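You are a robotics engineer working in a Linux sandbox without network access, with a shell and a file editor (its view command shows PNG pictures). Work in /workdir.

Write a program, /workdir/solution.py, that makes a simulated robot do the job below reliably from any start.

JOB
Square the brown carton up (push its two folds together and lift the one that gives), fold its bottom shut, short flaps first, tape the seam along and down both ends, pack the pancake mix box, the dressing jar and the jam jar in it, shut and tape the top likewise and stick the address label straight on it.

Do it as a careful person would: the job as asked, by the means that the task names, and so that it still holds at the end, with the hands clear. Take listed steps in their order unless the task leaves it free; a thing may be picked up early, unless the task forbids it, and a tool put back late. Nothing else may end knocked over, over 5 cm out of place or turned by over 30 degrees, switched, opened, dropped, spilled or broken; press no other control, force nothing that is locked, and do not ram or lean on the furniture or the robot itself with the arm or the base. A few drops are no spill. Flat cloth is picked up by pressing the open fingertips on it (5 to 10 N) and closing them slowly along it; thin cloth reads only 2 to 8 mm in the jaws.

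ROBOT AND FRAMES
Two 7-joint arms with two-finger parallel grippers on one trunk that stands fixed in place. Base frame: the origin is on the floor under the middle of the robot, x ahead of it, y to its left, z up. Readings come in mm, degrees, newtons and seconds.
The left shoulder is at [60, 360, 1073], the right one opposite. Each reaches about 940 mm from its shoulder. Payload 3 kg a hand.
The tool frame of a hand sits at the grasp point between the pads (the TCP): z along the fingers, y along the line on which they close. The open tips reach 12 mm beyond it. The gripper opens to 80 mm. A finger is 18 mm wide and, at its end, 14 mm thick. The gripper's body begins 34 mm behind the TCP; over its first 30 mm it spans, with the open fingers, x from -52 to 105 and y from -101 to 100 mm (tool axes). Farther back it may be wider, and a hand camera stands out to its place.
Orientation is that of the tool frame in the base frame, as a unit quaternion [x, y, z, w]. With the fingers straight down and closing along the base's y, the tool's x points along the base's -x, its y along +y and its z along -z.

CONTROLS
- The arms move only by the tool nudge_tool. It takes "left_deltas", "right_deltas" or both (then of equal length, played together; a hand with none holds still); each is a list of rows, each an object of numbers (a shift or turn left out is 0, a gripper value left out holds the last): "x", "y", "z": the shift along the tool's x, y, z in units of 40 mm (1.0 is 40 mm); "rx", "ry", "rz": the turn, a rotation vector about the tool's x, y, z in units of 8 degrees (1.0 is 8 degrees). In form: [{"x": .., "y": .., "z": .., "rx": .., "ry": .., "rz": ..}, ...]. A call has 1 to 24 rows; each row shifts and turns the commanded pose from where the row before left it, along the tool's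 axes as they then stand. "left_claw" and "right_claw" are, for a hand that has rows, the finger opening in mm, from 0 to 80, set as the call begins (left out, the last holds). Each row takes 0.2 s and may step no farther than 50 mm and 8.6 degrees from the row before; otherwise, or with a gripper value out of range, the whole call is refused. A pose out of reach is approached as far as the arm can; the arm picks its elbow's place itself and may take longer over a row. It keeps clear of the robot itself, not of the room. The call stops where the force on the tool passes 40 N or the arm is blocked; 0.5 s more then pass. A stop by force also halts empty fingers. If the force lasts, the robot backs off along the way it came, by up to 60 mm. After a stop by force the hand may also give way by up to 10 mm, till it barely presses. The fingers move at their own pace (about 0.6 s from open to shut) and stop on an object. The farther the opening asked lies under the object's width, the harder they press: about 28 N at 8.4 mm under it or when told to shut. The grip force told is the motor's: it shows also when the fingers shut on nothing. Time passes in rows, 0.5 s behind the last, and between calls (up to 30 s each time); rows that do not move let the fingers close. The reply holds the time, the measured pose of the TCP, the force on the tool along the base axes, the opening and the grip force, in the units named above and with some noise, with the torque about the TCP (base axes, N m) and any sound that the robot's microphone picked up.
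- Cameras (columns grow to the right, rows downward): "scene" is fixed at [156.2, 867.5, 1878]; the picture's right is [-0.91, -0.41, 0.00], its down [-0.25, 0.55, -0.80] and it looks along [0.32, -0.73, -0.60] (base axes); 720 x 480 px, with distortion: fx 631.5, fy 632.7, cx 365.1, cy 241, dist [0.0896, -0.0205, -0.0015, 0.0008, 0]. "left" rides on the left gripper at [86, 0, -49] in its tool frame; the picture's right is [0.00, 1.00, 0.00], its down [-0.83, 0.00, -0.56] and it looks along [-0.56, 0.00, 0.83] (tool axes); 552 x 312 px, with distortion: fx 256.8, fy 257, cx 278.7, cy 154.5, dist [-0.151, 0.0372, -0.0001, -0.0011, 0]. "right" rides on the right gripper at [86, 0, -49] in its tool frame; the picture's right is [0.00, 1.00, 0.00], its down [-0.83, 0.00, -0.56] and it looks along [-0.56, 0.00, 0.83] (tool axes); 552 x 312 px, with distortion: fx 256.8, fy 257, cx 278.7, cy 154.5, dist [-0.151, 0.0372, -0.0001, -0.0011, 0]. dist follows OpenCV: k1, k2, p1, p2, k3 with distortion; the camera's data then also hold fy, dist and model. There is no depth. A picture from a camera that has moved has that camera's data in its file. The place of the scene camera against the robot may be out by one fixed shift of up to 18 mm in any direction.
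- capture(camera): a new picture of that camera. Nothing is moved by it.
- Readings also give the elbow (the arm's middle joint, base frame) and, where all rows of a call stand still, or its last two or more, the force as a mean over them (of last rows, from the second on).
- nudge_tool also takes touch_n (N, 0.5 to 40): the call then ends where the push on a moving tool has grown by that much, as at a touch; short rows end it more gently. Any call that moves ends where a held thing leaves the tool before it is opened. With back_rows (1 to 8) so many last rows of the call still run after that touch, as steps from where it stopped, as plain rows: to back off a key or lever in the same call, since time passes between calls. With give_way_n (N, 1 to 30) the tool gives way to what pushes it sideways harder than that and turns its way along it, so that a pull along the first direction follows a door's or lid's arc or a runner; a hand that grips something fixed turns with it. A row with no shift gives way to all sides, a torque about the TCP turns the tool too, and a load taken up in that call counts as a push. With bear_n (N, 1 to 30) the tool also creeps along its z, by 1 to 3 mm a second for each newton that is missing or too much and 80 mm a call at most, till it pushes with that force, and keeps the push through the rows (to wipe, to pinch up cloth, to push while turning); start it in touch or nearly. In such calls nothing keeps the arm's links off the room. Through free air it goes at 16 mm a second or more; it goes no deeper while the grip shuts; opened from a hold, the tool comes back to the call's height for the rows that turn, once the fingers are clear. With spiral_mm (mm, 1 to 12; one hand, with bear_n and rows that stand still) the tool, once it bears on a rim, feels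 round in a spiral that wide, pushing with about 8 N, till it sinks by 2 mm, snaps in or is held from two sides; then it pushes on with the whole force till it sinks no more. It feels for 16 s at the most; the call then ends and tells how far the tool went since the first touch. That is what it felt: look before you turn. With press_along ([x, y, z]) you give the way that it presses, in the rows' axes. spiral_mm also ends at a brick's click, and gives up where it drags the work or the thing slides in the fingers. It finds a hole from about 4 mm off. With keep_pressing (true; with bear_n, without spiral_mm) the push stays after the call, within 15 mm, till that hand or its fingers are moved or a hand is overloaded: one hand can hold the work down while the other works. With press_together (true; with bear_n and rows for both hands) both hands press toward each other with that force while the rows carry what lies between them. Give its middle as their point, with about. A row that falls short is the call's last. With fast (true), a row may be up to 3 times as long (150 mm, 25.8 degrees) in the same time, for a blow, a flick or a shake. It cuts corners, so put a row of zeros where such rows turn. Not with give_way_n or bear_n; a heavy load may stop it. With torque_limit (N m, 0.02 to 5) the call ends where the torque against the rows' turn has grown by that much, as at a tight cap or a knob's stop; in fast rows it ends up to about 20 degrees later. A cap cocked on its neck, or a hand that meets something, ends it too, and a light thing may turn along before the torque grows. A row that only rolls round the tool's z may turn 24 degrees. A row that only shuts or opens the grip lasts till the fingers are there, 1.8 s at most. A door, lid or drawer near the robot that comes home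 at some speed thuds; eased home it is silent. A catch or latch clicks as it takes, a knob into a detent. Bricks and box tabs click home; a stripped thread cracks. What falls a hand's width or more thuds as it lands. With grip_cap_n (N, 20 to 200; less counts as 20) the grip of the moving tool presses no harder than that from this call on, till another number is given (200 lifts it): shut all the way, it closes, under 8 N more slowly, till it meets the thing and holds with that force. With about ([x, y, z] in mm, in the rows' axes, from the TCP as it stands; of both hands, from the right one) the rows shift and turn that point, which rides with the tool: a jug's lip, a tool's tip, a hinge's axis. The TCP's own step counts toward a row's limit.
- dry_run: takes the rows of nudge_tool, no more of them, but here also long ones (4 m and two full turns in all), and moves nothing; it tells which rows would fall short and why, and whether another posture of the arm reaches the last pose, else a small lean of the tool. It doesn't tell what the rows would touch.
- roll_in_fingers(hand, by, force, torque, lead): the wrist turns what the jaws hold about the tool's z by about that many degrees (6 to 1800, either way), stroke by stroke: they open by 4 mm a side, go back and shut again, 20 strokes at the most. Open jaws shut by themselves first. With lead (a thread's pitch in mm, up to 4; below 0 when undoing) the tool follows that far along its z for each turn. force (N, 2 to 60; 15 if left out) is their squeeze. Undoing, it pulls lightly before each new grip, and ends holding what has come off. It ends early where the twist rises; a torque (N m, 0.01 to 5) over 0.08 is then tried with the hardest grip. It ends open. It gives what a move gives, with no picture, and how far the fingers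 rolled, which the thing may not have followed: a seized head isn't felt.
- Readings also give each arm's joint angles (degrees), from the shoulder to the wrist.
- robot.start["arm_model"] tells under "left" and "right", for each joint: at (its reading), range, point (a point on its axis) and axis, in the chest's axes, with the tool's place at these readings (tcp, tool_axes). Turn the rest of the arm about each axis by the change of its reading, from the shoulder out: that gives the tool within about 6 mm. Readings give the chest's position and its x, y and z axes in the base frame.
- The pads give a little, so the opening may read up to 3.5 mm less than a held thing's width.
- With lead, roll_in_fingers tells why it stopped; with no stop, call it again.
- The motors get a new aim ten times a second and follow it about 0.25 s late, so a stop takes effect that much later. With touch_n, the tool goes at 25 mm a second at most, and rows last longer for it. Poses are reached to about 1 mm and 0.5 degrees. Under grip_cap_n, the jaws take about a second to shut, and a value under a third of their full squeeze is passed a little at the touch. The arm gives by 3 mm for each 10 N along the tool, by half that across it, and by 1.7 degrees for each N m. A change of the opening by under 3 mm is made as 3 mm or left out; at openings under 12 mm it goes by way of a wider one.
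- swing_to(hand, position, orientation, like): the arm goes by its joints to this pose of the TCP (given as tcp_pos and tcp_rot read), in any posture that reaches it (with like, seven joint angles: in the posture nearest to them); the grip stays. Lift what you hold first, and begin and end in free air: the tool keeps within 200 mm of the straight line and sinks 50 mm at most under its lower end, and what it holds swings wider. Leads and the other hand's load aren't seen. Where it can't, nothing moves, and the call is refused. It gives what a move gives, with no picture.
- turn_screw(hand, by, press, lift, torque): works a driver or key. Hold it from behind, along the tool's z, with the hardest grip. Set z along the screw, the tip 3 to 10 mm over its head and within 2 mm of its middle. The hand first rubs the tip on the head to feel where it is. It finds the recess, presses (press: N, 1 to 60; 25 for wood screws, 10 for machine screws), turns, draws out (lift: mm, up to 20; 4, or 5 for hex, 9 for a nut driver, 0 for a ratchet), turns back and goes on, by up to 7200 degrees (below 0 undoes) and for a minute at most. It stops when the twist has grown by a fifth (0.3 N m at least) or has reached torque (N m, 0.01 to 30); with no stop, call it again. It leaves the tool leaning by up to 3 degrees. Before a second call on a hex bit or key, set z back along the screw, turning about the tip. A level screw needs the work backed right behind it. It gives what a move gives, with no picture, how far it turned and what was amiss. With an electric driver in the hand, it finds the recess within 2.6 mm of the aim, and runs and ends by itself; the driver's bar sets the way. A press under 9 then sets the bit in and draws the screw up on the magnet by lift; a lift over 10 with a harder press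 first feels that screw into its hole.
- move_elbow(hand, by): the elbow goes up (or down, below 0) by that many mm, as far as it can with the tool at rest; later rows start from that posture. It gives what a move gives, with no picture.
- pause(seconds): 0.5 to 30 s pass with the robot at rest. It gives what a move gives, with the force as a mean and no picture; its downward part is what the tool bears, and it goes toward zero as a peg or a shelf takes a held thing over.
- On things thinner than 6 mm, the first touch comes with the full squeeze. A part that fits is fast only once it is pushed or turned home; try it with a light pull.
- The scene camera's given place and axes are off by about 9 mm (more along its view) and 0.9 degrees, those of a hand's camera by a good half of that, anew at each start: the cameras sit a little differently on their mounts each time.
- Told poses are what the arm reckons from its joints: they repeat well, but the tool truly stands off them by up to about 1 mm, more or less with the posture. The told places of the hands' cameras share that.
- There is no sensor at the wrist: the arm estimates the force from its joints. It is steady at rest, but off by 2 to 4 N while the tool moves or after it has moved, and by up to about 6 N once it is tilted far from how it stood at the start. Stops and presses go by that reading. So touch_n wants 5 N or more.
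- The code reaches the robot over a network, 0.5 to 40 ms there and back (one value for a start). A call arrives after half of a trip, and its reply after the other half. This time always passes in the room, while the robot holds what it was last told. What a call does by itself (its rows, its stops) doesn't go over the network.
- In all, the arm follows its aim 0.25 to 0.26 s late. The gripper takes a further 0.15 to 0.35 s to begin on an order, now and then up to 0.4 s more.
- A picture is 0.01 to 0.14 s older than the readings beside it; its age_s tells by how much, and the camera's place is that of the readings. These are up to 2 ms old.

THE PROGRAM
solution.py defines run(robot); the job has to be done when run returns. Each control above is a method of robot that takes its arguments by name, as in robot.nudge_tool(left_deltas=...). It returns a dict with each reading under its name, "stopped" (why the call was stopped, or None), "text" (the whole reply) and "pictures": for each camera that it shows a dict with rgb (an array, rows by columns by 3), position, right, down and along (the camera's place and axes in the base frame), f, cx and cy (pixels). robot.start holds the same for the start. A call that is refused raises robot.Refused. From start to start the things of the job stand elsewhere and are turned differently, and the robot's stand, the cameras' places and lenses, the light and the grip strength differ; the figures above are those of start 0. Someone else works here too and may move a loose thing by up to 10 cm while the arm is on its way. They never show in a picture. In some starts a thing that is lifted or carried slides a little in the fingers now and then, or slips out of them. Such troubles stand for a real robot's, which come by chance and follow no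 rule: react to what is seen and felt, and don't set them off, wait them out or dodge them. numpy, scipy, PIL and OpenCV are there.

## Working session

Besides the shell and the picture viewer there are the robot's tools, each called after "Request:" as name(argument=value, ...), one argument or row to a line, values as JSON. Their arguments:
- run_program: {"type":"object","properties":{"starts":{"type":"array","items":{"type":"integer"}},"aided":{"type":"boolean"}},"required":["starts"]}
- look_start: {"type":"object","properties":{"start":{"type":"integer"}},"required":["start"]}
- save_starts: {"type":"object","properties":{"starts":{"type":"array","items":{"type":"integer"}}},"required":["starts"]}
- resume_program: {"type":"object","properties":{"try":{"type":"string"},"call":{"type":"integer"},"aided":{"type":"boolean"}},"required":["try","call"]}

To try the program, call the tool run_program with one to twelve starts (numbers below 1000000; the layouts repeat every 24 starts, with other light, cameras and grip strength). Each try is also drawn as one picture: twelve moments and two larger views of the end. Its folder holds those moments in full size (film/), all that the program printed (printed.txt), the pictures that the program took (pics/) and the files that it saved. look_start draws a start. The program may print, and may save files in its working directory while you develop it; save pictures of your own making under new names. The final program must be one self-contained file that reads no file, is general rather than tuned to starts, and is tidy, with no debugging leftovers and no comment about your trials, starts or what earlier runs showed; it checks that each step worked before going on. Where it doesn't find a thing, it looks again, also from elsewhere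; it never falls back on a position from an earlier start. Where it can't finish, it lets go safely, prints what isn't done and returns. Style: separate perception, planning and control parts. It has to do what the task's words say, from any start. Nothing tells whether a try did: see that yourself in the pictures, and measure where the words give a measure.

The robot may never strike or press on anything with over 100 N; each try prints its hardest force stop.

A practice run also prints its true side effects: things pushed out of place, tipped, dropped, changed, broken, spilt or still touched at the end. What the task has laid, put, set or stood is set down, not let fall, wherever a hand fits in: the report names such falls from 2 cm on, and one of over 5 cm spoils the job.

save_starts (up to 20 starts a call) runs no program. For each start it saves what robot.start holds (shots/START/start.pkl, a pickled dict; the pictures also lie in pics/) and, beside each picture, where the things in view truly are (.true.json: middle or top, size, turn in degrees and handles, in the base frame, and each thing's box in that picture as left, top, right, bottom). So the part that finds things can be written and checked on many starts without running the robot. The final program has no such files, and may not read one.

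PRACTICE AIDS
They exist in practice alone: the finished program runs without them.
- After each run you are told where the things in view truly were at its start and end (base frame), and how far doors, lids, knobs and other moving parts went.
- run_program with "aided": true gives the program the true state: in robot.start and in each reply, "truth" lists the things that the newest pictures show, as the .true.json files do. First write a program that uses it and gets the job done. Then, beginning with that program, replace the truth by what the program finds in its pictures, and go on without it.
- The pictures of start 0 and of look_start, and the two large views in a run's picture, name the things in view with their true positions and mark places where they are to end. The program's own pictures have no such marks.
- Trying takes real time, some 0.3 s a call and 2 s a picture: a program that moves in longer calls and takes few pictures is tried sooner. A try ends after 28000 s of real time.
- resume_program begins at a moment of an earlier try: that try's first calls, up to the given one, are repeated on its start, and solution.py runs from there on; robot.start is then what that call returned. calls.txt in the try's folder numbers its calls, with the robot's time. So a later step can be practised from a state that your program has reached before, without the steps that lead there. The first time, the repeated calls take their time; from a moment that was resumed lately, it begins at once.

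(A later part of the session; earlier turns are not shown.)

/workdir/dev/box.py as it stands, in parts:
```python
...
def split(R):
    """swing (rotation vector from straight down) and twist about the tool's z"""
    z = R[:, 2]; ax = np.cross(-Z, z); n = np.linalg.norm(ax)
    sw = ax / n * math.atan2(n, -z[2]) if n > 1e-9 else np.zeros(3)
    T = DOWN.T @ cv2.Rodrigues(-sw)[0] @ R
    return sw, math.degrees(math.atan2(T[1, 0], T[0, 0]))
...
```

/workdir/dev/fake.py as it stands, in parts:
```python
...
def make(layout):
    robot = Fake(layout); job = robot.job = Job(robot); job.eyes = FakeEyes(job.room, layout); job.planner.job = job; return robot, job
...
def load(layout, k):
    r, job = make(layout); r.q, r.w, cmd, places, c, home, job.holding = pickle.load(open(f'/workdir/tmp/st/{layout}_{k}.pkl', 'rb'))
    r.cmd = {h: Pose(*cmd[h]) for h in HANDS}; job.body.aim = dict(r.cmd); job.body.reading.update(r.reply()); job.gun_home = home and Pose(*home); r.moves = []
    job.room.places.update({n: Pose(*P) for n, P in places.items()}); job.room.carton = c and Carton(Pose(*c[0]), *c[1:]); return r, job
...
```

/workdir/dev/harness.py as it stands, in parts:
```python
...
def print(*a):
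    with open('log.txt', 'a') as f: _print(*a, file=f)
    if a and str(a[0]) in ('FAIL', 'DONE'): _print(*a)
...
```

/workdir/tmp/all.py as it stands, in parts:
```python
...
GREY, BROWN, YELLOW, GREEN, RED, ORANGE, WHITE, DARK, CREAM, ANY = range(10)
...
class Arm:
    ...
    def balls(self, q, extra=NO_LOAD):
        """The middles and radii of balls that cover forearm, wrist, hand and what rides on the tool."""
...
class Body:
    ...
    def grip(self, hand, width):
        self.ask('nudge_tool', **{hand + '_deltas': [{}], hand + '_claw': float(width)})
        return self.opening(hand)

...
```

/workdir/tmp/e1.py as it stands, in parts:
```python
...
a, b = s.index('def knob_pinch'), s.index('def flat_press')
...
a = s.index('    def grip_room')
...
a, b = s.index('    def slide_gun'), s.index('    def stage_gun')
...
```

View /workdir/tmp/m.png

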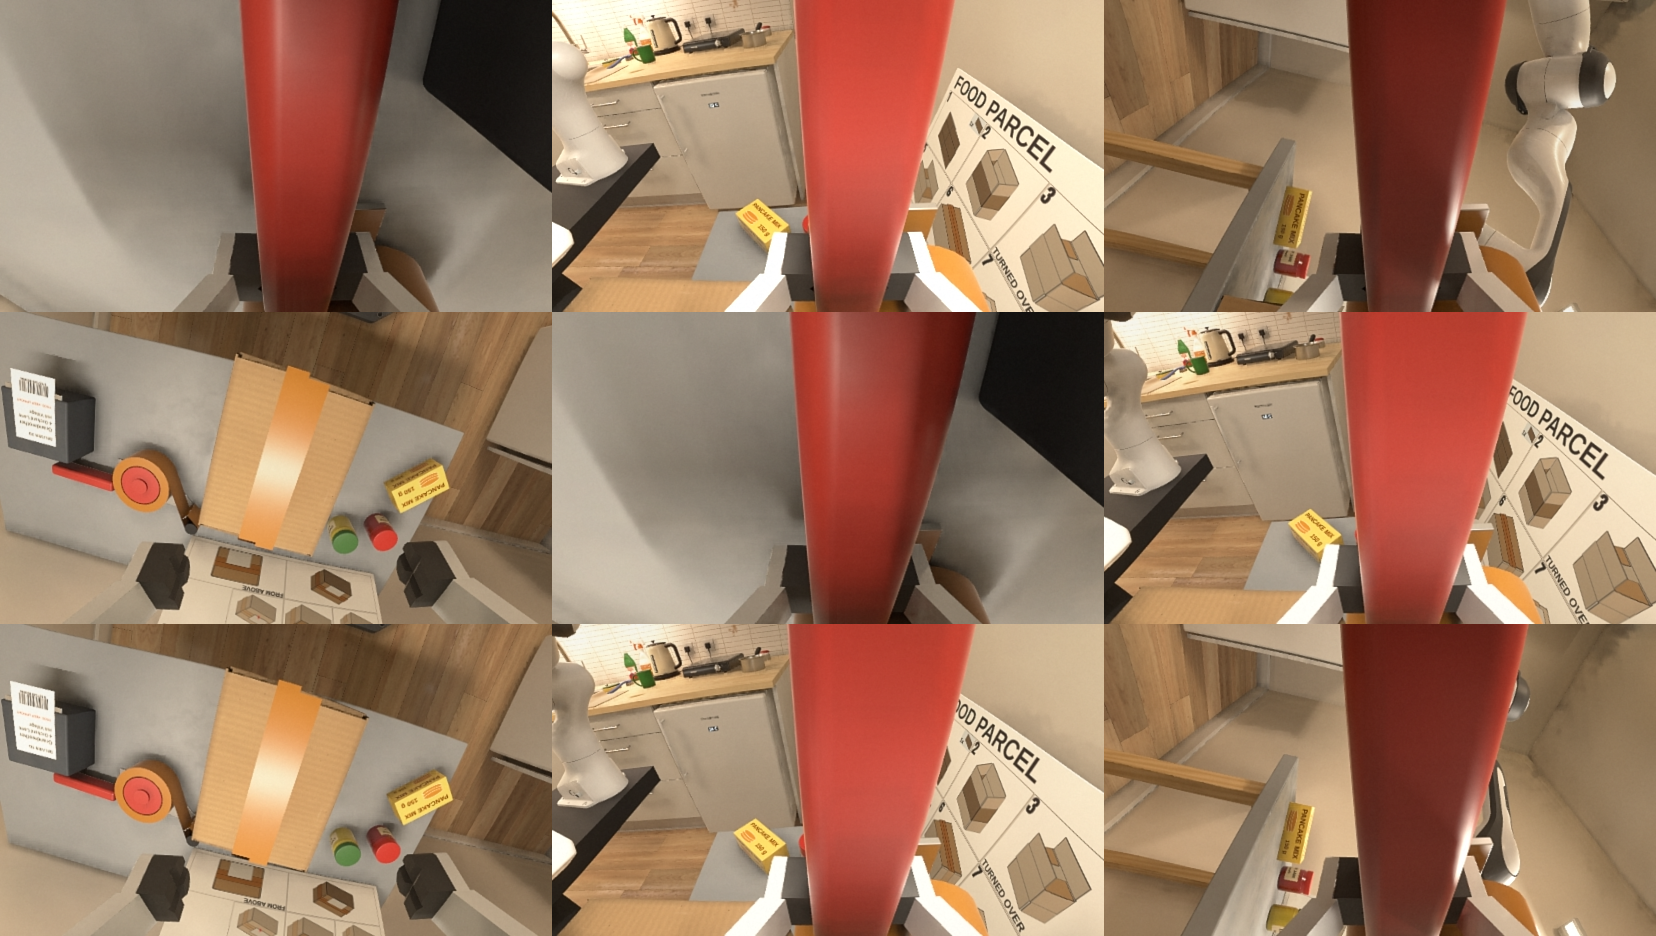

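```bash
cd /workdir; for f in runs/083*/log.txt; do echo "== $f"; grep -E " (seat|start|near) |NOTE (sunk|rips)" $f | sed 's/np.float64//g; s/array//g' | cut -c1-120; done | head -150
```

```text
== runs/083_start1/log.txt
   19 t456 seat [ 4.  -0.2 19.9] [1.  1.4 1.1] 21.8 (([-36.2,  17.4,   2.5]), 0, 73)
  NOTE sunk ((0.3), (0.3), ([-11.3, -10.7]))
   20 t473 start [ 3.6 -0.5 19.2] [-0.9  1.4 -4.2] 21.8 (([-37.6,  17. ,   3. ]), 90, 178)
  NOTE rips ['rr', 'rrsrrrrrrr', '']
   21 t533 near [-0.2  1.6 21.7] [ 0.4  0.9 -4.4] 21.8 (([-37.4,  17.1,   2.9]), 90, -1)
   27 t627 seat [ 2.7  2.  16.3] [ 0.5 -0.3 -0.7] 22.1 (([-43.8,  17.1,   0.3]), 0, 73)
  NOTE sunk ((-0.5), (-0.5), ([-13. , -11.3]))
   28 t642 start [ 2.7  2.3 15.8] [ 0.2 -0.2 -5.1] 21.8 (([-44.2,  17.7,   0.3]), 90, 174)
  NOTE rips ['rr', 'rrrrrrrrrrrrr', 'r']
   29 t702 near [ 4.7 -0.3 20.6] [-8.9  1.8 -2.5] 25.8 (([-40.8,  26.5,   0.2]), 90, -1)
   64 t1351 seat [-1.1 -4.3 23.8] [ 1.1  0.5 -0.6] 21.8 (([-41.1,  17.4,   2.4]), 0, 74)
  NOTE sunk ((0.3), (0.3), ([-11.5, -10.7]))
   65 t1366 start [-2.9 -2.6 24.3] [-0.3  0.8 -3.1] 21.8 (([-42.5,  17.3,   1.8]), 90, -180)
  NOTE rips ['rr', 'rrrrrrrrrrrrrrr', 'r']
   66 t1426 near [ 2.6  0.  23.6] [-11.3   0.   -2.8] 21.8 (([-41.6,  17. ,   2.5]), 90, 0)
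== runs/083_start12/log.txt
   22 t546 seat [ 2.5 -1.7 21.6] [-0.3 -1.3  0.4] 22.0 (([-40.1,  17.8,   1.1]), 0, 93)
  NOTE sunk ((-0.3), (-0.3), ([-21.1, -21.5]))
   23 t562 start [ 2.4 -1.4 22.4] [ 0.7 -2.3 -7.9] 22.0 (([-41.2,  17.3,   0.5]), 91, 168)
  NOTE rips ['rr', 'rrrrrrrrrrrrrrr', 'r']
   24 t621 near [ 1.   0.2 24.1] [-7.2 -2.1 -6.3] 22.0 (([-41.3,  17.3,   1.6]), 90, -1)
   59 t1269 seat [-0.9 -3.4 17.8] [ 0.  -0.3  1. ] 22.0 (([-41.2,  17.4,   2.4]), 0, 85)
  NOTE sunk ((-0.1), (0.1), ([-19.3, -22.2]))
   60 t1282 start [-0.8 -3.  17.9] [ 0.9 -0.5 -5.8] 22.0 (([-40.9,  17.8,   2.9]), 89, -175)
  NOTE rips ['rr', 'rrrrrrrrrrrrrrr', 'r']
   61 t1342 near [-0.9  1.3 21.4] [-8.  2. -6.] 22.0 (([-42.4,  16.7,   2.5]), 90, -1)
== runs/083_start14/log.txt
   21 t452 seat [ 3.1 -0.5 16.7] [0.4 1.1 3.9] 21.9 (([-40.3,  17.9,   5.2]), 0, 89)
  NOTE sunk ((-0.1), (1.5), ([-13. , -15.6]))
   22 t470 start [ 1.6 -0.7 16.7] [-1.4 -1.3 -1.5] 21.9 (([-40.6,  17.8,   5. ]), 90, 176)
  NOTE rips ['rr', 'rrrrrrrrrrrr', '']
   23 t529 near [-2.3 -0.6 18. ] [-8.5 -1.5 -1.1] 21.9 (([-41.4,  16.9,   5.4]), 89, -1)
   29 t623 seat [-2.   1.8 11.5] [-0.5  1.7  1.5] 21.9 (([-39.6,  17. ,   0.3]), 0, 89)
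  NOTE sunk ((-1.6), (12.1), ([-12.9, -30.4]))
   30 t639 start [-2.   1.4 11.7] [-1.9 -2.2 -1.6] 21.9 (([-40.2,  17.1,   0.1]), 90, 173)
   33 t676 seat [-0.7  0.8  1.2] [0.1 1.5 1.3] 21.9 (([-42.5,  17.1,  -0.3]), 0, 88)
  NOTE sunk ((-0.2), (17.1), ([-14.4, -35.7]))
   34 t710 start [-2.2  1.2  1.3] [-0.7 -2.1 -2.1] 21.9 (([-43.2,  17.7,  -0.1]), 90, 177)
   37 t746 seat [-1.3  0.9 -0.1] [0.2 0.7 1.4] 21.9 (([-41.3,  17.6,  -0.4]), 0, 88)
  NOTE sunk ((-1.1), (7.9), ([-14.2, -33.1]))
   38 t762 start [-0.6  1.1  1.1] [ 0.2 -1.4 -1.9] 21.9 (([-41.5,  18. ,  -0.9]), 89, -172)
   41 t801 seat [-1.2  1.6  0.5] [0.  0.5 4.2] 21.9 (([-41.9,  16.8,   0.8]), 0, 87)
  NOTE sunk ((0.4), (10.4), ([-15.8, -36.5]))
   42 t818 start [-0.3  1.   0.5] [ 0.  -2.2 -3.1] 21.9 (([-42.6,  17.4,   0.2]), 90, 176)
   48 t898 seat [ 0.5  0.1 -2.5] [0.6 0.2 1.7] 21.9 (([-40.9,  16.8,  -0.7]), 0, 87)
  NOTE sunk ((0.9), (14.9), ([-15.9, -35.7]))
   49 t917 start [-0.1  0.8 -1.9] [-1.1 -1.5 -3.7] 21.9 (([-41.2,  17.7,  -1.2]), 89, -174)
   52 t959 seat [-0.9  1.3 -0.8] [0.1 0.6 2.1] 21.9 (([-41.3,  16.9,  -0.7]), 0, 87)
  NOTE sunk ((1.1), (21.5), ([-15.6, -36.8]))
   53 t978 start [-0.7  0.5 -0.8] [ 0.  -2.2 -1.5] 21.9 (([-40.8,  17.2,   1.3]), 93, 150)
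   56 t1020 seat [-0.1  1.1 -0.9] [0.8 0.6 0.7] 21.9 (([-42.2,  17.2,  -0.9]), 0, 86)
  NOTE sunk ((0.6), (9.8), ([-16.1, -37.1]))
   57 t1040 start [-0.2  0.2 -1.4] [-1.4 -1.8 -1.9] 21.9 (([-42. ,  16.8,  -1.4]), 88, -163)
   62 t1114 seat [ 0.   0.1 -1.5] [0.3 0.1 2. ] 21.9 (([-41.9,  17.5,   0.4]), 0, 93)
  NOTE sunk ((0.1), (-1.2), ([-14.6, -17.1]))
   63 t1130 start [-0.3  0.6 -1.2] [-1.2 -2.7 -2.4] 21.9 (([-42.2,  17.9,   0.3]), 91, 171)
  NOTE rips ['', '', '']
   64 t1189 near [-2.7 -0.4 -1.7] [-0.2 -2.8 -2.6] 21.9 (([-41.9,  17.7,   0.4]), 90, -1)
== runs/083_start15/log.txt
   17 t435 seat [ 1.6 -1.7 17.6] [-1.   1.4 -0.4] 21.9 (([-43.2,  17.1,   1.6]), 0, 106)
  NOTE sunk ((-0.2), (-0.2), ([-16.3, -18.9]))
   18 t452 start [ 1.6 -2.1 17.3] [-0.6 -0.9 -4.9] 21.9 (([-43.5,  16.4,   2.4]), 90, 177)
  NOTE rips ['rr', 'rrrrrrrrrrrrrr', 'r']
   19 t511 near [ 0.5 -1.2 16.5] [-5.6 -1.4 -1. ] 21.9 (([-42.9,  17.2,   2. ]), 90, -1)
   56 t1201 seat [-1.1 -1.4 19.8] [ 0.  -0.8  3. ] 21.9 (([-44. ,  17.7,   3.4]), 0, 104)
  NOTE sunk ((-0.5), (-0.8), ([-14.2, -15.1]))
   57 t1218 start [-2.2  1.  20.3] [ 0.7 -1.2 -2.7] 21.9 (([-42.9,  16.9,   4. ]), 91, 171)
  NOTE rips ['rr', 'rrrrrrrrrrrrrr', 'r']
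   58 t1277 near [ 3.1 -0.5 19.9] [-9.8 -4.4 -3.1] 21.9 (([-42.8,  18. ,   4. ]), 90, 0)
== runs/083_start16/log.txt
   24 t500 seat [ 1.3 -2.  16.6] [0.7 2.2 1.1] 21.8 (([-43. ,  18.3,   2.3]), 0, 61)
  NOTE sunk ((0.7), (5.7), ([-17.1, -23.8]))
   25 t516 start [-0.1 -2.  17.4] [-1.8 -0.9 -5.7] 21.8 (([-45. ,  16.8,   1.1]), 90, -180)
  NOTE rips ['rr', 'rrrrrrrrrrrrrrr', 'r']
   26 t575 near [ 0.2 -1.  17.9] [-7.9  0.2 -4.3] 21.8 (([-43.9,  17.1,   0.6]), 90, -2)
   65 t1306 seat [-2.5 -4.1 17. ] [ 1.3 -0.4  2.4] 21.8 (([-43.4,  17.2,   2.4]), 0, 62)
  NOTE sunk ((0.4), (1.6), ([-16.1, -18.4]))
   66 t1322 start [-2.4 -3.8 17.1] [-1.9  0.1 -4.9] 21.8 (([-45.2,  17.6,   1.4]), 90, -177)
  NOTE rips ['rr', 'rrrrrrrrrrrrrr', 'r']
   67 t1381 near [ 1.1 -1.1 18. ] [-11.5  -0.5  -3.3] 21.8 (([-42.9,  17.5,   1.7]), 90, 0)
== runs/083_start18/log.txt
   27 t598 seat [ 3.3 -2.6 17.2] [-1.9 -0.2  4.1] 22.0 (([-42.5,  17.5,   2.7]), 0, 52)
  NOTE sunk ((-0.1), (-2.4), ([-6.5, -7.4]))
   28 t615 start [ 2.6 -2.1 18.3] [ 2.3  5.4 -4.4] 22.0 (([-43.6,  17. ,   2. ]), 90, -178)
  NOTE rips ['rr', 'rrrrrrrrrrrrrrr', 'r']
   29 t675 near [ 1.3 -1.2 20. ] [-3.2  4.7 -5.5] 22.0 (([-42.7,  16.9,   2.6]), 90, -2)
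   68 t1412 seat [ 0.3 -3.6 17.6] [-1.4  0.9  2.1] 22.0 (([-42.4,  17.4,  -3. ]), 0, 53)
  NOTE sunk ((0.2), (-0.8), ([-11.9, -13.1]))
   69 t1426 start [-1.7 -2.1 19. ] [ 2.3  6.8 -5.6] 22.0 (([-42.6,  17.9,  -4.2]), 89, -174)
  NOTE rips ['rr', 'rrrrrrrrrrrrrrr', 'r']
   70 t1486 near [-0.1  2.6 26.7] [-4.8  5.5 -4.6] 22.0 (([-42.5,  17.4,  -3.9]), 90, 1)
== runs/083_start19/log.txt
   21 t497 seat [ 1.4 -2.1 19.1] [ 0.1 -0.1  2.3] 21.8 (([-43.2,  16.9,   2.4]), 0, 108)
  NOTE sunk ((0.3), (2.1), ([-17.2, -15.8]))
   22 t515 start [ 0.5 -1.5 19.4] [-3.1  0.4 -0.5] 21.8 (([-42.9,  17.2,   3.4]), 91, 173)
  NOTE rips ['rr', 'rrrrrrrrrrrrrrr', 'r']
   23 t574 near [ 0.8  0.  19.5] [-9.4  1.7 -1.4] 21.8 (([-42.3,  17.2,   1.9]), 90, -1)
   66 t1385 seat [-2.6 -3.9 16.9] [2.4 1.2 2.6] 21.8 (([-41.9,  17.1,   1.2]), 0, 100)
  NOTE sunk ((-0.2), (0.2), ([-18.6, -16.2]))
   67 t1401 start [-2.9 -3.1 17. ] [-1.   1.4 -2.2] 21.8 (([-41.3,  17.7,   2.2]), 90, 172)
  NOTE rips ['rr', 'rrrrrrrrrrrrrr', 'r']
   68 t1460 near [ 1.2  1.5 18.6] [-12.6   0.8   0.6] 21.8 (([-40.3,  17.5,   2. ]), 90, -1)
== runs/083_start20/log.txt
   22 t529 seat [ 1.8 -2.3 16.3] [ 0.8  1.2 -1.2] 21.8 (([-43.1,  17.1,   0.4]), 0, 105)
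  NOTE sunk ((-0.3), (0.1), ([ -8.3, -12.7]))
   23 t546 start [ 0.9 -3.1 16.6] [ 0.3 -0.2 -6. ] 21.8 (([-42.8,  17.1,   1. ]), 90, -180)
  NOTE rips ['rr', 'rrrrrrrrrrrrrr', 'r']
   24 t605 near [ 1.3 -0.6 17.5] [-6.5  0.3 -5.3] 21.8 (([-42.9,  17.6,  -0.1]), 90, -2)
   63 t1320 seat [-4.1 -4.4 19.7] [-1.7  2.7 -2. ] 21.8 (([-44.8,  16.9,  -0.7]), 0, 105)
  NOTE sunk ((0.0), (0.0), ([ -9.3, -15.3]))
   64 t1336 start [-4.6 -4.4 19.9] [ 0.3  1.4 -7.1] 21.8 (([-45. ,  17.5,  -0.8]), 90, -176)
  NOTE rips ['rr', 'rrrrrrrrrrrrr', 'r']
   65 t1395 near [ 1.1 -1.1 19.5] [-11.    2.1  -5.6] 23.9 (([-43.2,  22.2,  -0.8]), 90, -1)
== runs/083_start21/log.txt
== runs/083_start23/log.txt
   20 t468 seat [ 2.7 -0.8 18.2] [-0.6 -0.4  0. ] 22.0 (([-46.6,  17.6,   2.2]), 0, 87)
  NOTE sunk ((0.1), (1.7), ([-18.7, -21.6]))
   21 t502 start [ 0.8 -0.7 17.4] [ 2.3  2.6 -1.5] 22.0 (([-46.5,  17.1,   3.2]), 90, 178)
  NOTE rips ['rr', 'rrrrrrrrrrrrrr', 'r']
   22 t561 near [ 5.7  0.9 18.2] [-9.8  4.6  1.2] 22.0 (([-45.7,  16.8,   2.8]), 90, -2)
   66 t1342 seat [-2.2 -3.7 19.7] [-0.8 -0.9 -0.2] 22.0 (([-45.8,  16.8,   1.3]), 0, 88)
  NOTE sunk ((0.3), (0.8), ([-18.9, -20. ]))
   67 t1355 start [-2.8 -3.2 20. ] [ 3.4  3.2 -0.9] 22.0 (([-44.8,  17.5,   2.8]), 90, -179)
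  NOTE rips ['rr', 'rrrrrrrrrrrrrr', 'r']
   68 t1414 near [ 1.   0.6 21.3] [-11.5   4.7  -1.8] 22.0 (([-46.1,  17.2,   1.7]), 90, 0)
== runs/083_start5/log.txt
   19 t455 seat [ 3.  -2.9 18.6] [-0.3  0.1  2.3] 22.0 (([-40.4,  18. ,   2.6]), 0, 34)
  NOTE sunk ((-0.3), (-0.7), ([-7.5, -9.2]))
   20 t472 start [ 2.  -2.3 19.7] [ 0.6 -0.5 -1.7] 22.0 (([-41.2,  17.6,   2.8]), 90, 176)
  NOTE rips ['rr', 'rrrrrrrrrrrrrr', 'r']
   21 t531 near [ 0.5 -1.3 15.1] [-8.5 -0.7 -1. ] 22.0 (([-40.9,  17. ,   2.7]), 90, -2)
   61 t1264 seat [ 0.5 -4.5 17.8] [ 0.3  0.5 -0.3] 22.0 (([-42.5,  17.1,   2.9]), 0, 32)
  NOTE sunk ((-0.4), (-2.7), ([-6.8, -6.6]))
   62 t1278 start [-2.  -3.3 17.7] [ 1.2 -1.4 -1.1] 22.0 (([-43.1,  17.5,   2.6]), 90, 178)
  NOTE rips ['rr', 'rrrrrrrrrrrrrr', 'r']
   63 t1337 near [-1.  -1.5 19.4] [-10.6  -0.7  -0.1] 23.8 (([-40.8,  21.1,   2.6]), 90, -1)
== runs/083_start7/log.txt
   19 t454 seat [ 2.  -2.1 24.6] [-1.2 -0.6 -0.5] 21.9 (([-43.3,  18. ,   3.8]), 0, 90)
  NOTE sunk ((0.4), (2.2), ([ -9.3, -11.2]))
   20 t471 start [ 2.1 -2.  24.8] [-2.5 -0.5 -3.2] 21.9 (([-43.8,  17.2,   4.1]), 90, -180)
  NOTE rips ['rr', 'rrrrrrrrrrrrrr', 'r']
   21 t531 near [ 4.4 -0.2 24. ] [-12.3  -1.2  -3.4] 21.9 (([-43.8,  17.1,   4.4]), 90, -1)
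   58 t1253 seat [-0.5 -4.3 23.8] [-1.5  0.7 -0.7] 21.9 (([-41.1,  17.3,   0.5]), 0, 89)
  NOTE sunk ((0.0), (0.0), ([-12.8, -12.8]))
   59 t1267 start [-3.4 -2.5 25.2] [-0.9 -0.7 -4.2] 21.9 (([-41.9,  17.6,   0.4]), 90, 177)
  NOTE rips ['rr', 'rrrrrrrrrrrrrrr', 'r']
   60 t1327 near [ 4.3  0.9 25.2] [-14.5   0.5  -3.3] 21.9 (([-42.6,  17.6,   0.9]), 90, -1)
```

```bash
cd /workdir; cat > tmp/t14.py <<'E'
import pickle, numpy as np, glob,re
np.set_printoptions(precision=1, suppress=True, linewidth=200)
for s, ns in ((14,(19,20,21,22,23,25,27,28,29,30,32,33)),(18,(26,27,67,68)),(7,(18,19,57,58))):
  for n in ns:
    d = pickle.load(open(f'/workdir/runs/083_start{s}/look{n:03d}.pkl','rb'))
    t = d['truth'].get('red tape gun')
    print(s, n, d['kind'], d['name'], 'tool', d['tool'][0], d['tool'][1][:,2], 'gunplace', d['after']['places'].get('tape gun',[None])[0], t and {k:v for k,v in t.items() if k in('centre','size','yaw','tilt')})
E
python3 tmp/t14.py
```

```text
14 19 locate tape gun tool [ 741.4 -453.1  992.6] [-0.1  0.  -1. ] gunplace [ 796.9 -462.1  740. ] None
14 20 locate tape gun tool [ 813.6 -502.8  863.9] [ 0. -0. -1.] gunplace [ 796.3 -464.   740. ] {'centre': [797.0, -464.0, 769.0], 'size': [307.0, 125.0, 58.0], 'yaw': 89.0, 'tilt': 0}
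14 21 snap seat tool [ 813.  -504.7  774.2] [ 0. -0. -1.] gunplace None {'centre': [796.0, -464.0, 769.0], 'size': [307.0, 125.0, 58.0], 'yaw': 89.0, 'tilt': 0}
14 22 snap start tool [ 819.6 -207.6 1058. ] [ 0.  1. -0.] gunplace None {'centre': [834.0, -203.0, 1016.0], 'size': [307.0, 125.0, 58.0], 'yaw': 176.0, 'tilt': 90}
14 23 snap near tool [ 341.4 -195.8  855.8] [ 0.  1. -0.] gunplace None {'centre': [377.0, -191.0, 883.0], 'size': [307.0, 125.0, 58.0], 'yaw': -1.0, 'tilt': 89}
14 25 locate tape gun tool [ 741.4 -453.   988.7] [-0.1  0.  -1. ] gunplace [ 796.  -462.1  740. ] {'centre': [796.0, -464.0, 769.0], 'size': [307.0, 125.0, 58.0], 'yaw': 89.0, 'tilt': 0}
14 27 locate tape gun tool [ 740.6 -452.8  989. ] [-0.1  0.  -1. ] gunplace [ 796.3 -462.2  740. ] None
14 28 locate tape gun tool [ 812.6 -502.7  859.4] [-0.  0. -1.] gunplace [ 795.5 -463.6  740. ] {'centre': [796.0, -464.0, 769.0], 'size': [307.0, 125.0, 58.0], 'yaw': 89.0, 'tilt': 0}
14 29 snap seat tool [ 811.3 -503.9  769.3] [ 0. -0. -1.] gunplace None {'centre': [795.0, -464.0, 769.0], 'size': [307.0, 125.0, 58.0], 'yaw': 89.0, 'tilt': 0}
14 30 snap start tool [ 819.3 -210.9 1054.5] [0. 1. 0.] gunplace None {'centre': [833.0, -211.0, 1013.0], 'size': [307.0, 125.0, 58.0], 'yaw': 173.0, 'tilt': 90}
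14 32 locate tape gun tool [ 810.3 -503.7  859.1] [-0. -0. -1.] gunplace [ 794.2 -463.2  740. ] {'centre': [795.0, -464.0, 769.0], 'size': [307.0, 125.0, 58.0], 'yaw': 89.0, 'tilt': 0}
14 33 snap seat tool [ 809.9 -506.   768.8] [-0. -0. -1.] gunplace None {'centre': [794.0, -463.0, 769.0], 'size': [307.0, 125.0, 58.0], 'yaw': 88.0, 'tilt': 0}
18 26 locate tape gun tool [ 811.5 -537.9  861.6] [ 0. -0. -1.] gunplace [ 824.5 -493.8  740. ] {'centre': [825.0, -493.0, 769.0], 'size': [307.0, 125.0, 58.0], 'yaw': 53.0, 'tilt': 0}
18 27 snap seat tool [ 811.8 -537.3  771.9] [-0. -0. -1.] gunplace None {'centre': [824.0, -493.0, 769.0], 'size': [307.0, 125.0, 58.0], 'yaw': 52.0, 'tilt': 0}
18 67 locate tape gun tool [ 817.3 -540.9  855. ] [-0.  0. -1.] gunplace [ 828.6 -497.9  740. ] {'centre': [830.0, -497.0, 769.0], 'size': [307.0, 125.0, 58.0], 'yaw': 53.0, 'tilt': 0}
18 68 snap seat tool [ 818.3 -541.3  766.1] [-0. -0. -1.] gunplace None {'centre': [830.0, -497.0, 769.0], 'size': [307.0, 125.0, 58.0], 'yaw': 53.0, 'tilt': 0}
7 18 locate tape gun tool [ 814.3 -509.8  862.5] [ 0. -0. -1.] gunplace [ 798.4 -468.   740. ] {'centre': [796.0, -467.0, 769.0], 'size': [307.0, 125.0, 58.0], 'yaw': 90.0, 'tilt': 0}
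7 19 snap seat tool [ 815.7 -511.4  773. ] [ 0. -0. -1.] gunplace None {'centre': [798.0, -468.0, 769.0], 'size': [307.0, 125.0, 58.0], 'yaw': 90.0, 'tilt': 0}
7 57 locate tape gun tool [ 813.2 -507.4  860. ] [-0.  0. -1.] gunplace [ 796.8 -467.   740. ] {'centre': [795.0, -467.0, 769.0], 'size': [307.0, 125.0, 58.0], 'yaw': 89.0, 'tilt': 0}
7 58 snap seat tool [ 812.2 -508.5  769.4] [-0.  0. -1.] gunplace None {'centre': [796.0, -467.0, 769.0], 'size': [307.0, 125.0, 58.0], 'yaw': 89.0, 'tilt': 0}
```

```bash
cd /workdir; for s in 14 16 23; do grep -B5 -A4 "not in the fingers" runs/083_start$s/log.txt | cut -c1-200; echo; done; for s in 1 16 20 5; do grep -B3 -A3 "  stopped" runs/083_start$s/log.txt | cut -c1-330; echo; done; grep -B4 -A5 "has not come up" runs/083_start12/log.txt | cut -c1-200
```

```text
    1 t35 6  all 2163/2606 mount [-4.5  3.8  8.5] [-0.3 -0.1 -0.2] tabl [ 792.8 -327.4] 0 leaf [ 972.1 -117.8] -0 labe [ 712.8 -612. ] -0 tape [ 916.8 -604.2] 90 panc [664.8  74.1] -45 dres [810.  -82
== 1 square_up 35 call 14
    2 t41 r   dres 17/17 [809.7 -82.5] 0 err(-0.3 2.5 0.0)  
    3 t45 r   dres 18/18 [810.6 -81.9] 0 err(0.6 3.1 0.0)  
    4 t50 state [ -8. -38.  26. 147.  16.  70.   6.] [18. 56.  2. 84. -6. 13.  4.]
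  TROUBLE the dressing jar is not in the fingers [('take', 2063)]
    5 t64 r   dres 18/18 [757.2 -63.6] 0 err(0.2 2.4 0.0) BY 56 
    6 t70 r   dres 18/18 [757.4 -63.6] 0 err(0.4 2.4 0.0)  
    7 t96   cart 254/320 [ 672.9 -220. ] -7.0  2.0 err[-0.7  2.  -0.1] true  skew 2.0  
    8 t106   cart 211/292 [ 660.6 -214.5] -7.2  2.0 err[-0.9  3.4 -0.1] true  skew 2.0  

    4 t66 r   panc 36/36 [801.1 -11.6] -77 err(-0.9 0.4 0.6)  
    5 t78 l   panc 19/36 [799.5 -15. ] -78 err(-2.5 -3.0 0.2)  
    6 t99 r   jam  17/17 [702.7 -24.2] 0 err(-0.3 -0.2 0.0)  
    7 t102 r   jam  19/19 [702.8 -23.6] 0 err(-0.2 0.4 0.0)  
    8 t106 state [  0. -36.  18. 147.  11.  68.  11.] [24. 51.  4. 81. -5. 48.  3.]
  TROUBLE the jam jar is not in the fingers [('take', 2063)]
    9 t120 r   jam  16/16 [661.8  58.5] 0 err(-0.2 -0.5 0.0) BY 92 
   10 t125 r   jam  18/18 [662.   58.6] 0 err(0.0 -0.4 0.0)  
   11 t151   cart 237/300 [ 673.6 -187.3] 9.0  2.0 err[-0.9 -1.4 -0.3] true  skew 2.0  
   12 t154   cart 227/301 [ 673.7 -187.4] 9.0  2.0 err[-0.8 -1.5 -0.3] true  skew 2.0  

   34 t802 r   panc 36/36 [676.8  78.2] -1 err(-0.2 -1.8 -0.2)  
   35 t809 r   panc 36/36 [676.9  78. ] -1 err(-0.1 -2.0 -0.3)  
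   36 t827 r   dres 17/17 [736.6 -11.6] 0 err(-0.4 -1.6 0.0)  
   37 t830 r   dres 19/19 [736.9 -11.6] 0 err(-0.1 -1.6 0.0)  
   38 t834 state [ 41. -36. -18. 147. -11.  68.  31.] [  2.  68.  42.  65. -44.  62.  18.]
  TROUBLE the dressing jar is not in the fingers [('take', 2063)]
   39 t848 r   dres 17/17 [ 724.2 -100.9] 0 err(-0.8 -1.9 0.0) BY 90 
   40 t861 l   dres 18/18 [ 720.9 -100.4] 0 err(-4.1 -1.4 0.0)  
   41 t883   cart 207/300 [ 646.4 -218.5] 0.2 [ 1  1  0 -2] 92.2 err[ 0.2 -2.9 -0.2] true 0 0 1 0 skew 88.3  
   42 t922   cart 277/327 [ 646.7 -221.4] -0.0 [-73   0 -69  -1] 92.2 err[ 0.  -2.8 -0.2] true -68 0 -69 0 skew 88.3  

   73 t1541   cart 133/142 [ 648.6 -208.2] 0.3 [90 90 90 90] 92.2 err[ 0.8  0.8 -0.2] true 90 90 90 90 skew 87.6  
   74 t1545 r   labe 40/42 [ 684.4 -607.8] 14 err(2.4 1.2 -0.2)  
   75 t1552 r   labe 42/42 [ 684.  -608.5] 14 err(2.0 0.5 -0.0)  
    stopped stopped in row 1 (right hand): the force on the tool passed its limit at 40 N (the reading call 593 ('r', array([ 604.1, -628.5,  829.7]), array([-3.7,  0.1,  0.7]), 4.4, array([ -93.,   63.,   56.,  131.,  -20.,  -14., -149.]))
   76 t1572 over [2.  0.6 1. ] [0.2 0.6 1. ] 4.1 (array([   9.4, -406.9,  -29.5]), 0, -76)
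   77 t1594 pinned [0.4 1.8 8.7] [-1.6  0.5 -0.9] 4.1 (array([   9.4, -406.9,  -29.5]), 0, -76)
   78 t1602 left [0.4 2.1 8.8] [-1.2 -0.4 -0.9] 12.2 (array([   9.4, -406.9,  -29.5]), 0, -76)

== 9 close 1041 call 413
   54 t1055 r   tape 86/86 [ 900.3 -582.3] 84 err(1.3 -0.3 -0.3)  
   55 t1073 r   tape 81/103 [ 900.4 -583.4] 84 err(1.4 -1.4 -0.0)  
    stopped stopped in row 1 (right hand): the force on the tool passed its limit at 40 N (the reading call 424 ('r', array([ 892.9, -544.9,  808.5]), array([ 0.2,  1.3, -1.1]), 28.6, array([ 139.,  -80., -129.,   58.,  -76.,   34., -150.]))
   56 t1096 r   tape 85/86 [ 894.2 -576.9] 84 err(-2.8 0.1 -0.1) BY 103 
   57 t1106 r   tape 78/86 [ 897.1 -578. ] 84 err(0.1 -1.0 -0.1)  
   58 t1130 r   tape 84/86 [ 819.9 -510.7] 62 err(-1.1 -0.7 -0.4)  

    3 t45 r   panc 36/36 [662.8 -47.5] 4 err(-0.2 1.5 0.6)  
    4 t76   cart 222/284 [ 610.2 -245.5] -11.7  2.0 err[-1.6  1.7 -0.3] true  skew 2.0  
    5 t78   cart 222/283 [ 610.4 -245.3] -11.7  2.0 err[-1.4  1.9 -0.3] true  skew 2.0  
    stopped stopped in row 17 (left hand): the force on the tool passed its limit at 45 N (the reading call 49 ('l', array([ 637.8, -167.1,  765.8]), array([ 0.2, -0.7, -2.2]), 29.8, array([ 54.,  64., -22.,  74.,  84.,  47.,  71.])) ('r', array([ 612.6, -493.1,  890.6]), array([ 1.7,  1.9, -0.2]), 30.2, array([  0.,  20., -16.,
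    6 t106 state [ 54.  64. -22.  74.  84.  47.  71.] [  0.  20. -16. 122.  22.  43.  63.]
  TROUBLE stopped in row 17 (left hand): the force on the tool passed its limit at 45 N (the readings are from after the stop); the commanded pose is now the measured one [('square_up', 2223), ('lift_fold', 2209)]
    7 t126 MISS  cart 67/334 [ 610.4 -245.3] -11.7  45.0 err[-29.4  -6.7  18. ] true  skew 2.0  

   43 t916   cart 247/297 [ 649.4 -219.1] -0.3 [-73  -1 -68   0] 92.2 err[ 2.1 -0.1 -0.2] true -69 -1 -67 0 skew 87.8  
   44 t925 r   jam  16/16 [768.4  35.3] 0 err(0.4 0.3 0.0)  
   45 t930 r   jam  18/18 [769.9  34.9] 0 err(1.9 -0.1 0.0)  
    stopped stopped in row 4 (right hand): the held thing left the tool; the commanded pose is now the call 363 ('r', array([765.4,  35.3, 902.7]), array([-0.7,  0.6,  0.1]), 38.0, array([ 28.,  54.,   4.,  63., -16.,  53.,  49.]))
   46 t937 state [ 38. -36. -15. 147.  -9.  68.  30.] [ 28.  54.   4.  63. -16.  53.  49.]
  TROUBLE stopped in row 4 (right hand): the held thing left the tool; the commanded pose is now the measured one []
    SHORT ['right hand out of reach, approached as far as the arm can: row 5 (row 5: the arm is stretched; short by 8.0 mm and 0.0 degrees)'] [38.0, -35.7, -14.8, 147.2, -9.4, 67.7, 29.8] [30.6, 57.5, 3.7, 25.9, -12.7, 86.1, 42.5]

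    5 t71 r   panc 36/36 [613.3 -50.4] 0 err(0.3 1.6 -0.1)  
    6 t99   cart 229/305 [ 607.6 -205.3] -2.6  2.0 err[-0.6  1.  -0.3] true  skew 2.0 BY 8 
    7 t101   cart 230/305 [ 608.  -205.3] -2.6  2.0 err[-0.2  1.  -0.3] true  skew 2.0  
    8 t132 state [ 54.  67. -23.  72. 114.  55.  54.] [  4.  19. -15. 120.  21.  45.  65.]
  TROUBLE the fold has not come up [('square_up', 2223), ('lift_fold', 2211)]
    9 t154 MISS  cart 82/337 [ 628.6 -325. ] 0.0  90.0 err[  1.1  18.7 -23.1] true  skew 45.6  
   10 t162   cart 123/594 cart 546/692 [ 626.2 -351.4] 1.5  45.7 err[-0.2  0.6 -0.4] true  skew 45.6 BY 82 
   11 t256   cart 311/367 [ 629.6 -331.3] -0.5  92.2 err[ 0.  -0.2 -0.3] true  skew 91.3  
== 2 stand_up 256 call 100
   12 t292   cart 227/350 [ 646.4 -212. ] -1.3 [-1  1  0  0] 89.4 err[ 2.4  3.1 -0.4] true 0 -0 -0 0 skew 86.1  
```

```bash
cd /workdir; for s in 1 15 18 5; do sed -n '/== 11/,$p' runs/083_start$s/log.txt | sed 's/np.float64//g; s/array//g' | cut -c1-330; echo; done
```

```text
== 11 label 1533 call 584
   73 t1541   cart 133/142 [ 648.6 -208.2] 0.3 [90 90 90 90] 92.2 err[ 0.8  0.8 -0.2] true 90 90 90 90 skew 87.6  
   74 t1545 r   labe 40/42 [ 684.4 -607.8] 14 err(2.4 1.2 -0.2)  
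   75 t1552 r   labe 42/42 [ 684.  -608.5] 14 err(2.0 0.5 -0.0)  
    stopped stopped in row 1 (right hand): the force on the tool passed its limit at 40 N (the reading call 593 ('r', ([ 604.1, -628.5,  829.7]), ([-3.7,  0.1,  0.7]), 4.4, ([ -93.,   63.,   56.,  131.,  -20.,  -14., -149.]))
   76 t1572 over [2.  0.6 1. ] [0.2 0.6 1. ] 4.1 (([   9.4, -406.9,  -29.5]), 0, -76)
   77 t1594 pinned [0.4 1.8 8.7] [-1.6  0.5 -0.9] 4.1 (([   9.4, -406.9,  -29.5]), 0, -76)
   78 t1602 left [0.4 2.1 8.8] [-1.2 -0.4 -0.9] 12.2 (([   9.4, -406.9,  -29.5]), 0, -76)
   79 t1650   cart 136/142 [ 648.5 -208. ] 0.2 [90 90 90 90] 92.2 err[ 0.8  1.  -0.2] true 90 90 90 90 skew 87.6  
   80 t1654  (([   9.8, -407.1,  -29.5]), 13.765007089025701, 0)
   81 t1656  (([   9.8, -407.1,  -29.5]), 13.765007089025701, 0)
   82 t1659  (([   9.8, -407.1,  -29.5]), 13.765007089025701, 0)
  NOTE label None
   83 t1659 state [-16. -41.  32. 146.  21.  71.   2.] [-37.  21.  57. 109. -12.  65.  56.]
  TROUBLE the label is not on the carton [('label', 2578)]
   84 t1669   cart 136/143 [ 649.  -207.8] 0.3 [90 90 90 90] 92.2 err[ 1.2  1.2 -0.2] true 90 90 90 90 skew 87.6  
   85 t1674 r   labe 38/42 [ 687.5 -607.1] 14 err(4.5 2.9 0.4)  
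   86 t1679 r MISS  [ 687.5 -607.1] 14 err(4.5 2.9 0.4)  
   87 t1684 r   labe 40/42 [ 687.2 -607.4] 14 err(4.2 2.6 0.4)  
   88 t1689 r MISS  [ 687.2 -607.4] 14 err(4.2 2.6 0.4)  
   89 t1715 over [3.5 1.3 1.7] [-2.1 -0.6  0.1] 0.3 (([25.2, 35.7, 97.5]), 55, -90)
   90 t1736 pinned [ 1.5  2.6 10. ] [ 0.1  0.8 -1.8] 0.3 (([-0.8, 36.8, 14.5]), 3, -89)
    SHORT ['right hand out of reach, approached as far as the arm can: row 9 (row 9: the arm would meet the other arm; short by 7.0 mm and 0.0 degrees)'] [11.1, 63.3, 37.9, 74.1, 15.1, 28.1, -167.8] [-65.8, -45.9, 99.6, 138.8, 105.9, 11.8, 39.3]
   91 t1745 left [ 1.9  2.1 10. ] [-2.   0.3 -1.4] 12.2 (([-5.8, 36.8,  1.5]), 3, -89)
   92 t1793   cart 96/123 [ 647.6 -207.4] 0.6 [90 90 90 90] 92.2 err[ 1.1  1.1 -0.2] true 90 90 90 90 skew 87.7  
   93 t1795  labe 39/42 (([-4.2, 36.4,  0.5]), 0.41304262395748026, 0)
  NOTE label (([-2.3, 37. ,  0. ]), 0.46124485005036286)
DONE 1802

== 11 label 1399 call 529
   65 t1404   cart 135/142 [ 650.7 -212.7] -1.0 [90 90 90 90] 92.2 err[-0.1 -2.1 -0.2] true 90 90 90 90 skew 87.7  
   66 t1408 r   labe 42/42 [ 719.6 -650.9] -16 err(1.6 -1.9 0.0)  
   67 t1419 r   labe 42/42 [ 719.8 -650.7] -16 err(1.8 -1.7 0.1)  
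   68 t1439 over [ 1.1 -1.5 -1.1] [-2.6 -1.  -2. ] 0.3 (([31.7, 37.2, 91.5]), 55, -91)
    SHORT ['left hand out of reach, approached as far as the arm can: row 3 (row 3: the arm would meet the other arm; short by 9.0 mm and 0.0 degrees)'] [31.7, 49.5, 3.4, 76.3, 56.7, 42.3, -187.2] [86.6, 48.0, -57.5, 121.9, 141.5, 6.6, 2.5]
   69 t1461 state [  32.   50.    3.   76.   57.   42. -187.] [ 87.  48. -58. 122. 142.   7.   2.]
  TROUBLE the left hand fell short [('label', 2573), ('lay_label', 2553), ('press_along', 2259)]
   70 t1479 state [  25.   10.  -14.  105.   32.   64. -108.] [ 25.  -8. -36. 124.   4.  69.   6.]
  TROUBLE the left hand finds no way back [('label', 2571), ('inspect', 2010), ('views', 1991), ('park', 2056)]
   71 t1494   cart 99/117 [ 637.5 -212.3] 0.4 [90 90 90 90] 92.2 err[ 1.2 -1.9 -0.2] true 90 90 90 90 skew 87.7 BY 13 
   72 t1533   cart 124/142 [ 637.4 -212.1] 0.5 [90 90 90 90] 92.2 err[ 0.9 -1.8 -0.2] true 90 90 90 90 skew 87.7  
   73 t1536  labe 34/42 (([ 4. , 36. ,  0.5]), -0.5243625747183955, 0)
  NOTE label (([ 5.2, 34.3,  0. ]), -0.7163143711356934)
DONE 1540

== 11 label 1602 call 605
   77 t1608   cart 131/141 [ 647.5 -207.3] 0.4 [90 90 90 90] 92.2 err[-1.   0.1 -0.2] true 90 90 90 90 skew 88.1  
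   78 t1612 r   labe 42/42 [ 662.4 -578.8] -7 err(-0.6 0.2 0.2)  
   79 t1619 r   labe 32/42 [ 659.5 -578.6] -7 err(-3.5 0.4 0.2)  
   80 t1656 over [ 1.7 -0.1  2.1] [-0.8 -0.5  0.4] 0.3 (([33.7, 35.1, 91.5]), 55, -90)
   81 t1678 pinned [-0.3  2.   8.9] [ 3.8 -1.4  8.1] 0.3 (([ 9.7, 34.3, 12.5]), 0, -89)
    SHORT ['right hand out of reach, approached as far as the arm can: row 6 (row 6: the arm would meet the other arm; short by 9.0 mm and 0.0 degrees)'] [2.5, 71.0, 51.4, 74.6, -11.3, 26.8, -153.5] [122.9, -18.3, -104.6, 139.2, -114.7, 27.1, -153.8]
   82 t1686 state [   2.   71.   51.   75.  -11.   27. -154.] [ 123.  -18. -105.  139. -115.   27. -154.]
  TROUBLE the right hand fell short [('label', 2573), ('lay_label', 2558)]
    SHORT ['right hand out of reach, approached as far as the arm can: row 1 (row 1: the arm would meet the other arm; short by 8.0 mm and 0.0 degrees)'] [2.5, 71.0, 51.4, 74.6, -11.3, 26.8, -153.5] [122.9, -18.3, -104.6, 139.2, -114.7, 27.1, -153.8]
   83 t1712 MISS  cart 119/141 [ 647.5 -207.3] 0.4 [90 90 90 90] 92.2 err[ -0.5 -17.1  -0.2] true 90 90 90 90 skew 88.1  
   84 t1715   cart 239/309 [ 646.7 -189.7] 3.0 [90 90 90 90] 92.2 err[-1.2 -0.2 -0.2] true 90 90 90 90 skew 88.1 BY 18 
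   85 t1756   cart 120/141 [ 646.9 -189.3] 2.9 [90 90 90 90] 92.2 err[-1.3  0.2 -0.2] true 90 90 90 90 skew 88.1  
   86 t1759  labe 39/42 (([ 6.8, 34. ,  0.5]), 0.11472426502092503, 0)
  NOTE label (([ 6.1, 33.7,  0. ]), 0.1956963998421287)
DONE 1767

== 11 label 1452 call 560
   70 t1459   cart 117/128 [ 648.2 -212.2] -0.9 [90 90 90 90] 92.2 err[ 0.7 -0.4 -0.2] true 90 90 90 90 skew 87.7  
   71 t1463 r MISS  [ 673.  -573.3] -4 err(1.0 0.7 0.2)  
   72 t1466 r   labe 42/42 [ 673.3 -574. ] -3 err(1.3 -0.0 0.5)  
   73 t1473 r MISS  [ 673.3 -574. ] -3 err(1.3 -0.0 0.5)  
   74 t1478 r   labe 42/42 [ 674.  -574.1] -4 err(2.0 -0.1 0.4)  
   75 t1483 r MISS  [ 674.  -574.1] -4 err(2.0 -0.1 0.4)  
   76 t1506 over [-0.7 -0.7 -1.7] [-0.8  1.5  1.8] 0.3 (([30.2, 37.7, 93.5]), 55, -91)
   77 t1529 pinned [-4.2  0.2  5. ] [1.7 1.5 6.3] 0.3 (([ 4.2, 38.3, 13.5]), 0, -91)
    SHORT ['right hand out of reach, approached as far as the arm can: row 6 (row 6: the arm would meet the other arm; short by 7.0 mm and 0.0 degrees)'] [4.4, 70.9, 49.8, 72.1, -7.7, 29.0, -156.2] [-65.2, -67.3, 98.5, 139.6, 112.2, 28.2, 47.0]
   78 t1537 state [   4.   71.   50.   72.   -8.   29. -156.] [-65. -67.  98. 140. 112.  28.  47.]
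  TROUBLE the right hand fell short [('label', 2573), ('lay_label', 2558)]
    SHORT ['right hand out of reach, approached as far as the arm can: row 1 (row 1: the arm would meet the other arm; short by 5.0 mm and 0.0 degrees)'] [4.4, 70.9, 49.8, 72.1, -7.7, 29.0, -156.2] [-64.7, -67.0, 98.1, 140.0, 111.8, 28.1, 47.2]
   79 t1558 MISS  cart 110/144 [ 648.2 -212.2] -0.9 [90 90 90 90] 92.2 err[  1.2 -18.2  -0.2] true 90 90 90 90 skew 87.7  
   80 t1562   cart 225/298 [ 647.3 -193.5] 0.8 [90 90 90 90] 92.2 err[ 0.3 -0.  -0.2] true 90 90 90 90 skew 87.7 BY 19 
   81 t1603   cart 108/143 [ 647.7 -193.9] 0.7 [90 90 90 90] 92.2 err[ 0.7 -0.4 -0.2] true 90 90 90 90 skew 87.8  
   82 t1605  labe 35/42 (([-0.2, 37.9,  0.5]), 0.2526848733391063, 0)
  NOTE label (([ 1.5, 37.8,  0. ]), -0.1574150241334554)
DONE 1613
```

```bash
cd /workdir
cat > tmp/tl.py <<'E'
exec(open('/workdir/dev/fake.py').read().split("if __name__")[0])
r, job = make(1); A = r.arms
for L, R in (([11.1, 63.3, 37.9, 74.1, 15.1, 28.1, -167.8],[-65.8, -45.9, 99.6, 138.8, 105.9, 11.8, 39.3]),
  ([31.7, 49.5, 3.4, 76.3, 56.7, 42.3, -187.2],[86.6, 48.0, -57.5, 121.9, 141.5, 6.6, 2.5]),
  ([2.5, 71.0, 51.4, 74.6, -11.3, 26.8, -153.5],[122.9, -18.3, -104.6, 139.2, -114.7, 27.1, -153.8]),
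  ([4.4, 70.9, 49.8, 72.1, -7.7, 29.0, -156.2],[-65.2, -67.3, 98.5, 139.6, 112.2, 28.2, 47.0])):
    (a, ra), (b, rb) = A['left'].balls(np.array([L])), A['right'].balls(np.array([R]))
    D = np.linalg.norm(a[0][:, None] - b[0][None], axis=2) - ra[:, None] - rb[None]
    print([(round(D.flat[k]), *map(int,np.unravel_index(k, D.shape))) for k in np.argsort(D.ravel())[:5]])
    print(' left elbow', a[0][5], 'wrist', a[0][0], 'right elbow', b[0][5], 'wrist', b[0][0])
for s in (12,16,19,20,23,7):
    for f in sorted(glob.glob(f'/workdir/runs/083_start{s}/look*.pkl')):
        d = pickle.load(open(f,'rb'))
        if d['name']=='pinned':
            (a, ra), (b, rb) = A['left'].balls(d['q']['left']), A['right'].balls(d['q']['right'])
            D = np.linalg.norm(a[0][:, None] - b[0][None], axis=2) - ra[:, None] - rb[None]
            print(s, d['q']['left'], d['q']['right'], [(round(D.flat[k]), *map(int,np.unravel_index(k, D.shape))) for k in np.argsort(D.ravel())[:2]], b[0][5])
E
python3 tmp/tl.py; ls runs/083_start5/film | head -20
```

```text
[(26, 0, 22), (70, 0, 23), (80, 3, 1), (87, 26, 14), (90, 0, 12)]
 left elbow [ 356.  250. 1157.] wrist [597. -14. 995.] right elbow [  37. -111. 1283.] wrist [ 375. -104. 1082.]
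[(12, 0, 1), (24, 13, 14), (25, 14, 14), (29, 12, 14), (38, 20, 14)]
 left elbow [ 307.  201. 1216.] wrist [ 602.   -5. 1058.] right elbow [ 145. -100. 1251.] wrist [ 458.  -85. 1015.]
[(35, 0, 22), (65, 26, 14), (68, 19, 14), (73, 26, 13), (75, 19, 13)]
 left elbow [ 372.  282. 1127.] wrist [603.  -1. 981.] right elbow [ 192. -417. 1366.] wrist [ 447. -252. 1117.]
[(34, 0, 22), (70, 26, 14), (73, 19, 14), (77, 26, 13), (77, 0, 23)]
 left elbow [ 370.  273. 1126.] wrist [607.  -6. 983.] right elbow [  10.  -57. 1184.] wrist [ 375. -112. 1049.]
12 [[   4.   70.   49.   72.   -5.   30. -159.]] [[ -50.   49.   70.  133. -128.   50.   20.]] [(23, 18, 6), (24, 19, 6)] [ 285. -508. 1258.]
16 [[  44.   58.  -13.   68.   72.   47. -190.]] [[103.  74. -71. 129. 127.  27.  39.]] [(19, 19, 14), (19, 18, 14)] [  66.  -39. 1134.]
19 [[  42.   58.   -9.   67.   68.   46. -190.]] [[  -4.   21.   22.  128. -126.   22.   45.]] [(16, 19, 6), (17, 18, 6)] [ 247. -344. 1340.]
20 [[   6.   68.   46.   74.    0.   29. -161.]] [[ -12.   23.   31.  129. -125.   25.   42.]] [(18, 19, 6), (18, 18, 6)] [ 252. -360. 1337.]
23 [[  20.   60.   25.   71.   33.   32. -177.]] [[-84. -58. 115. 127. 133.  16.  19.]] [(19, 18, 14), (20, 19, 14)] [ 106.  -67. 1210.]
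7 [[  22.   59.   22.   70.   37.   34. -180.]] [[-88. -55. 119. 124. 131.  11.  20.]] [(15, 0, 1), (17, 18, 14)] [ 121.  -77. 1223.]
00_0s.png
01_59s.png
02_94s.png
03_156s.png
04_249s.png
05_392s.png
06_541s.png
07_743s.png
08_916s.png
09_1140s.png
10_1334s.png
11_1613s.png
```

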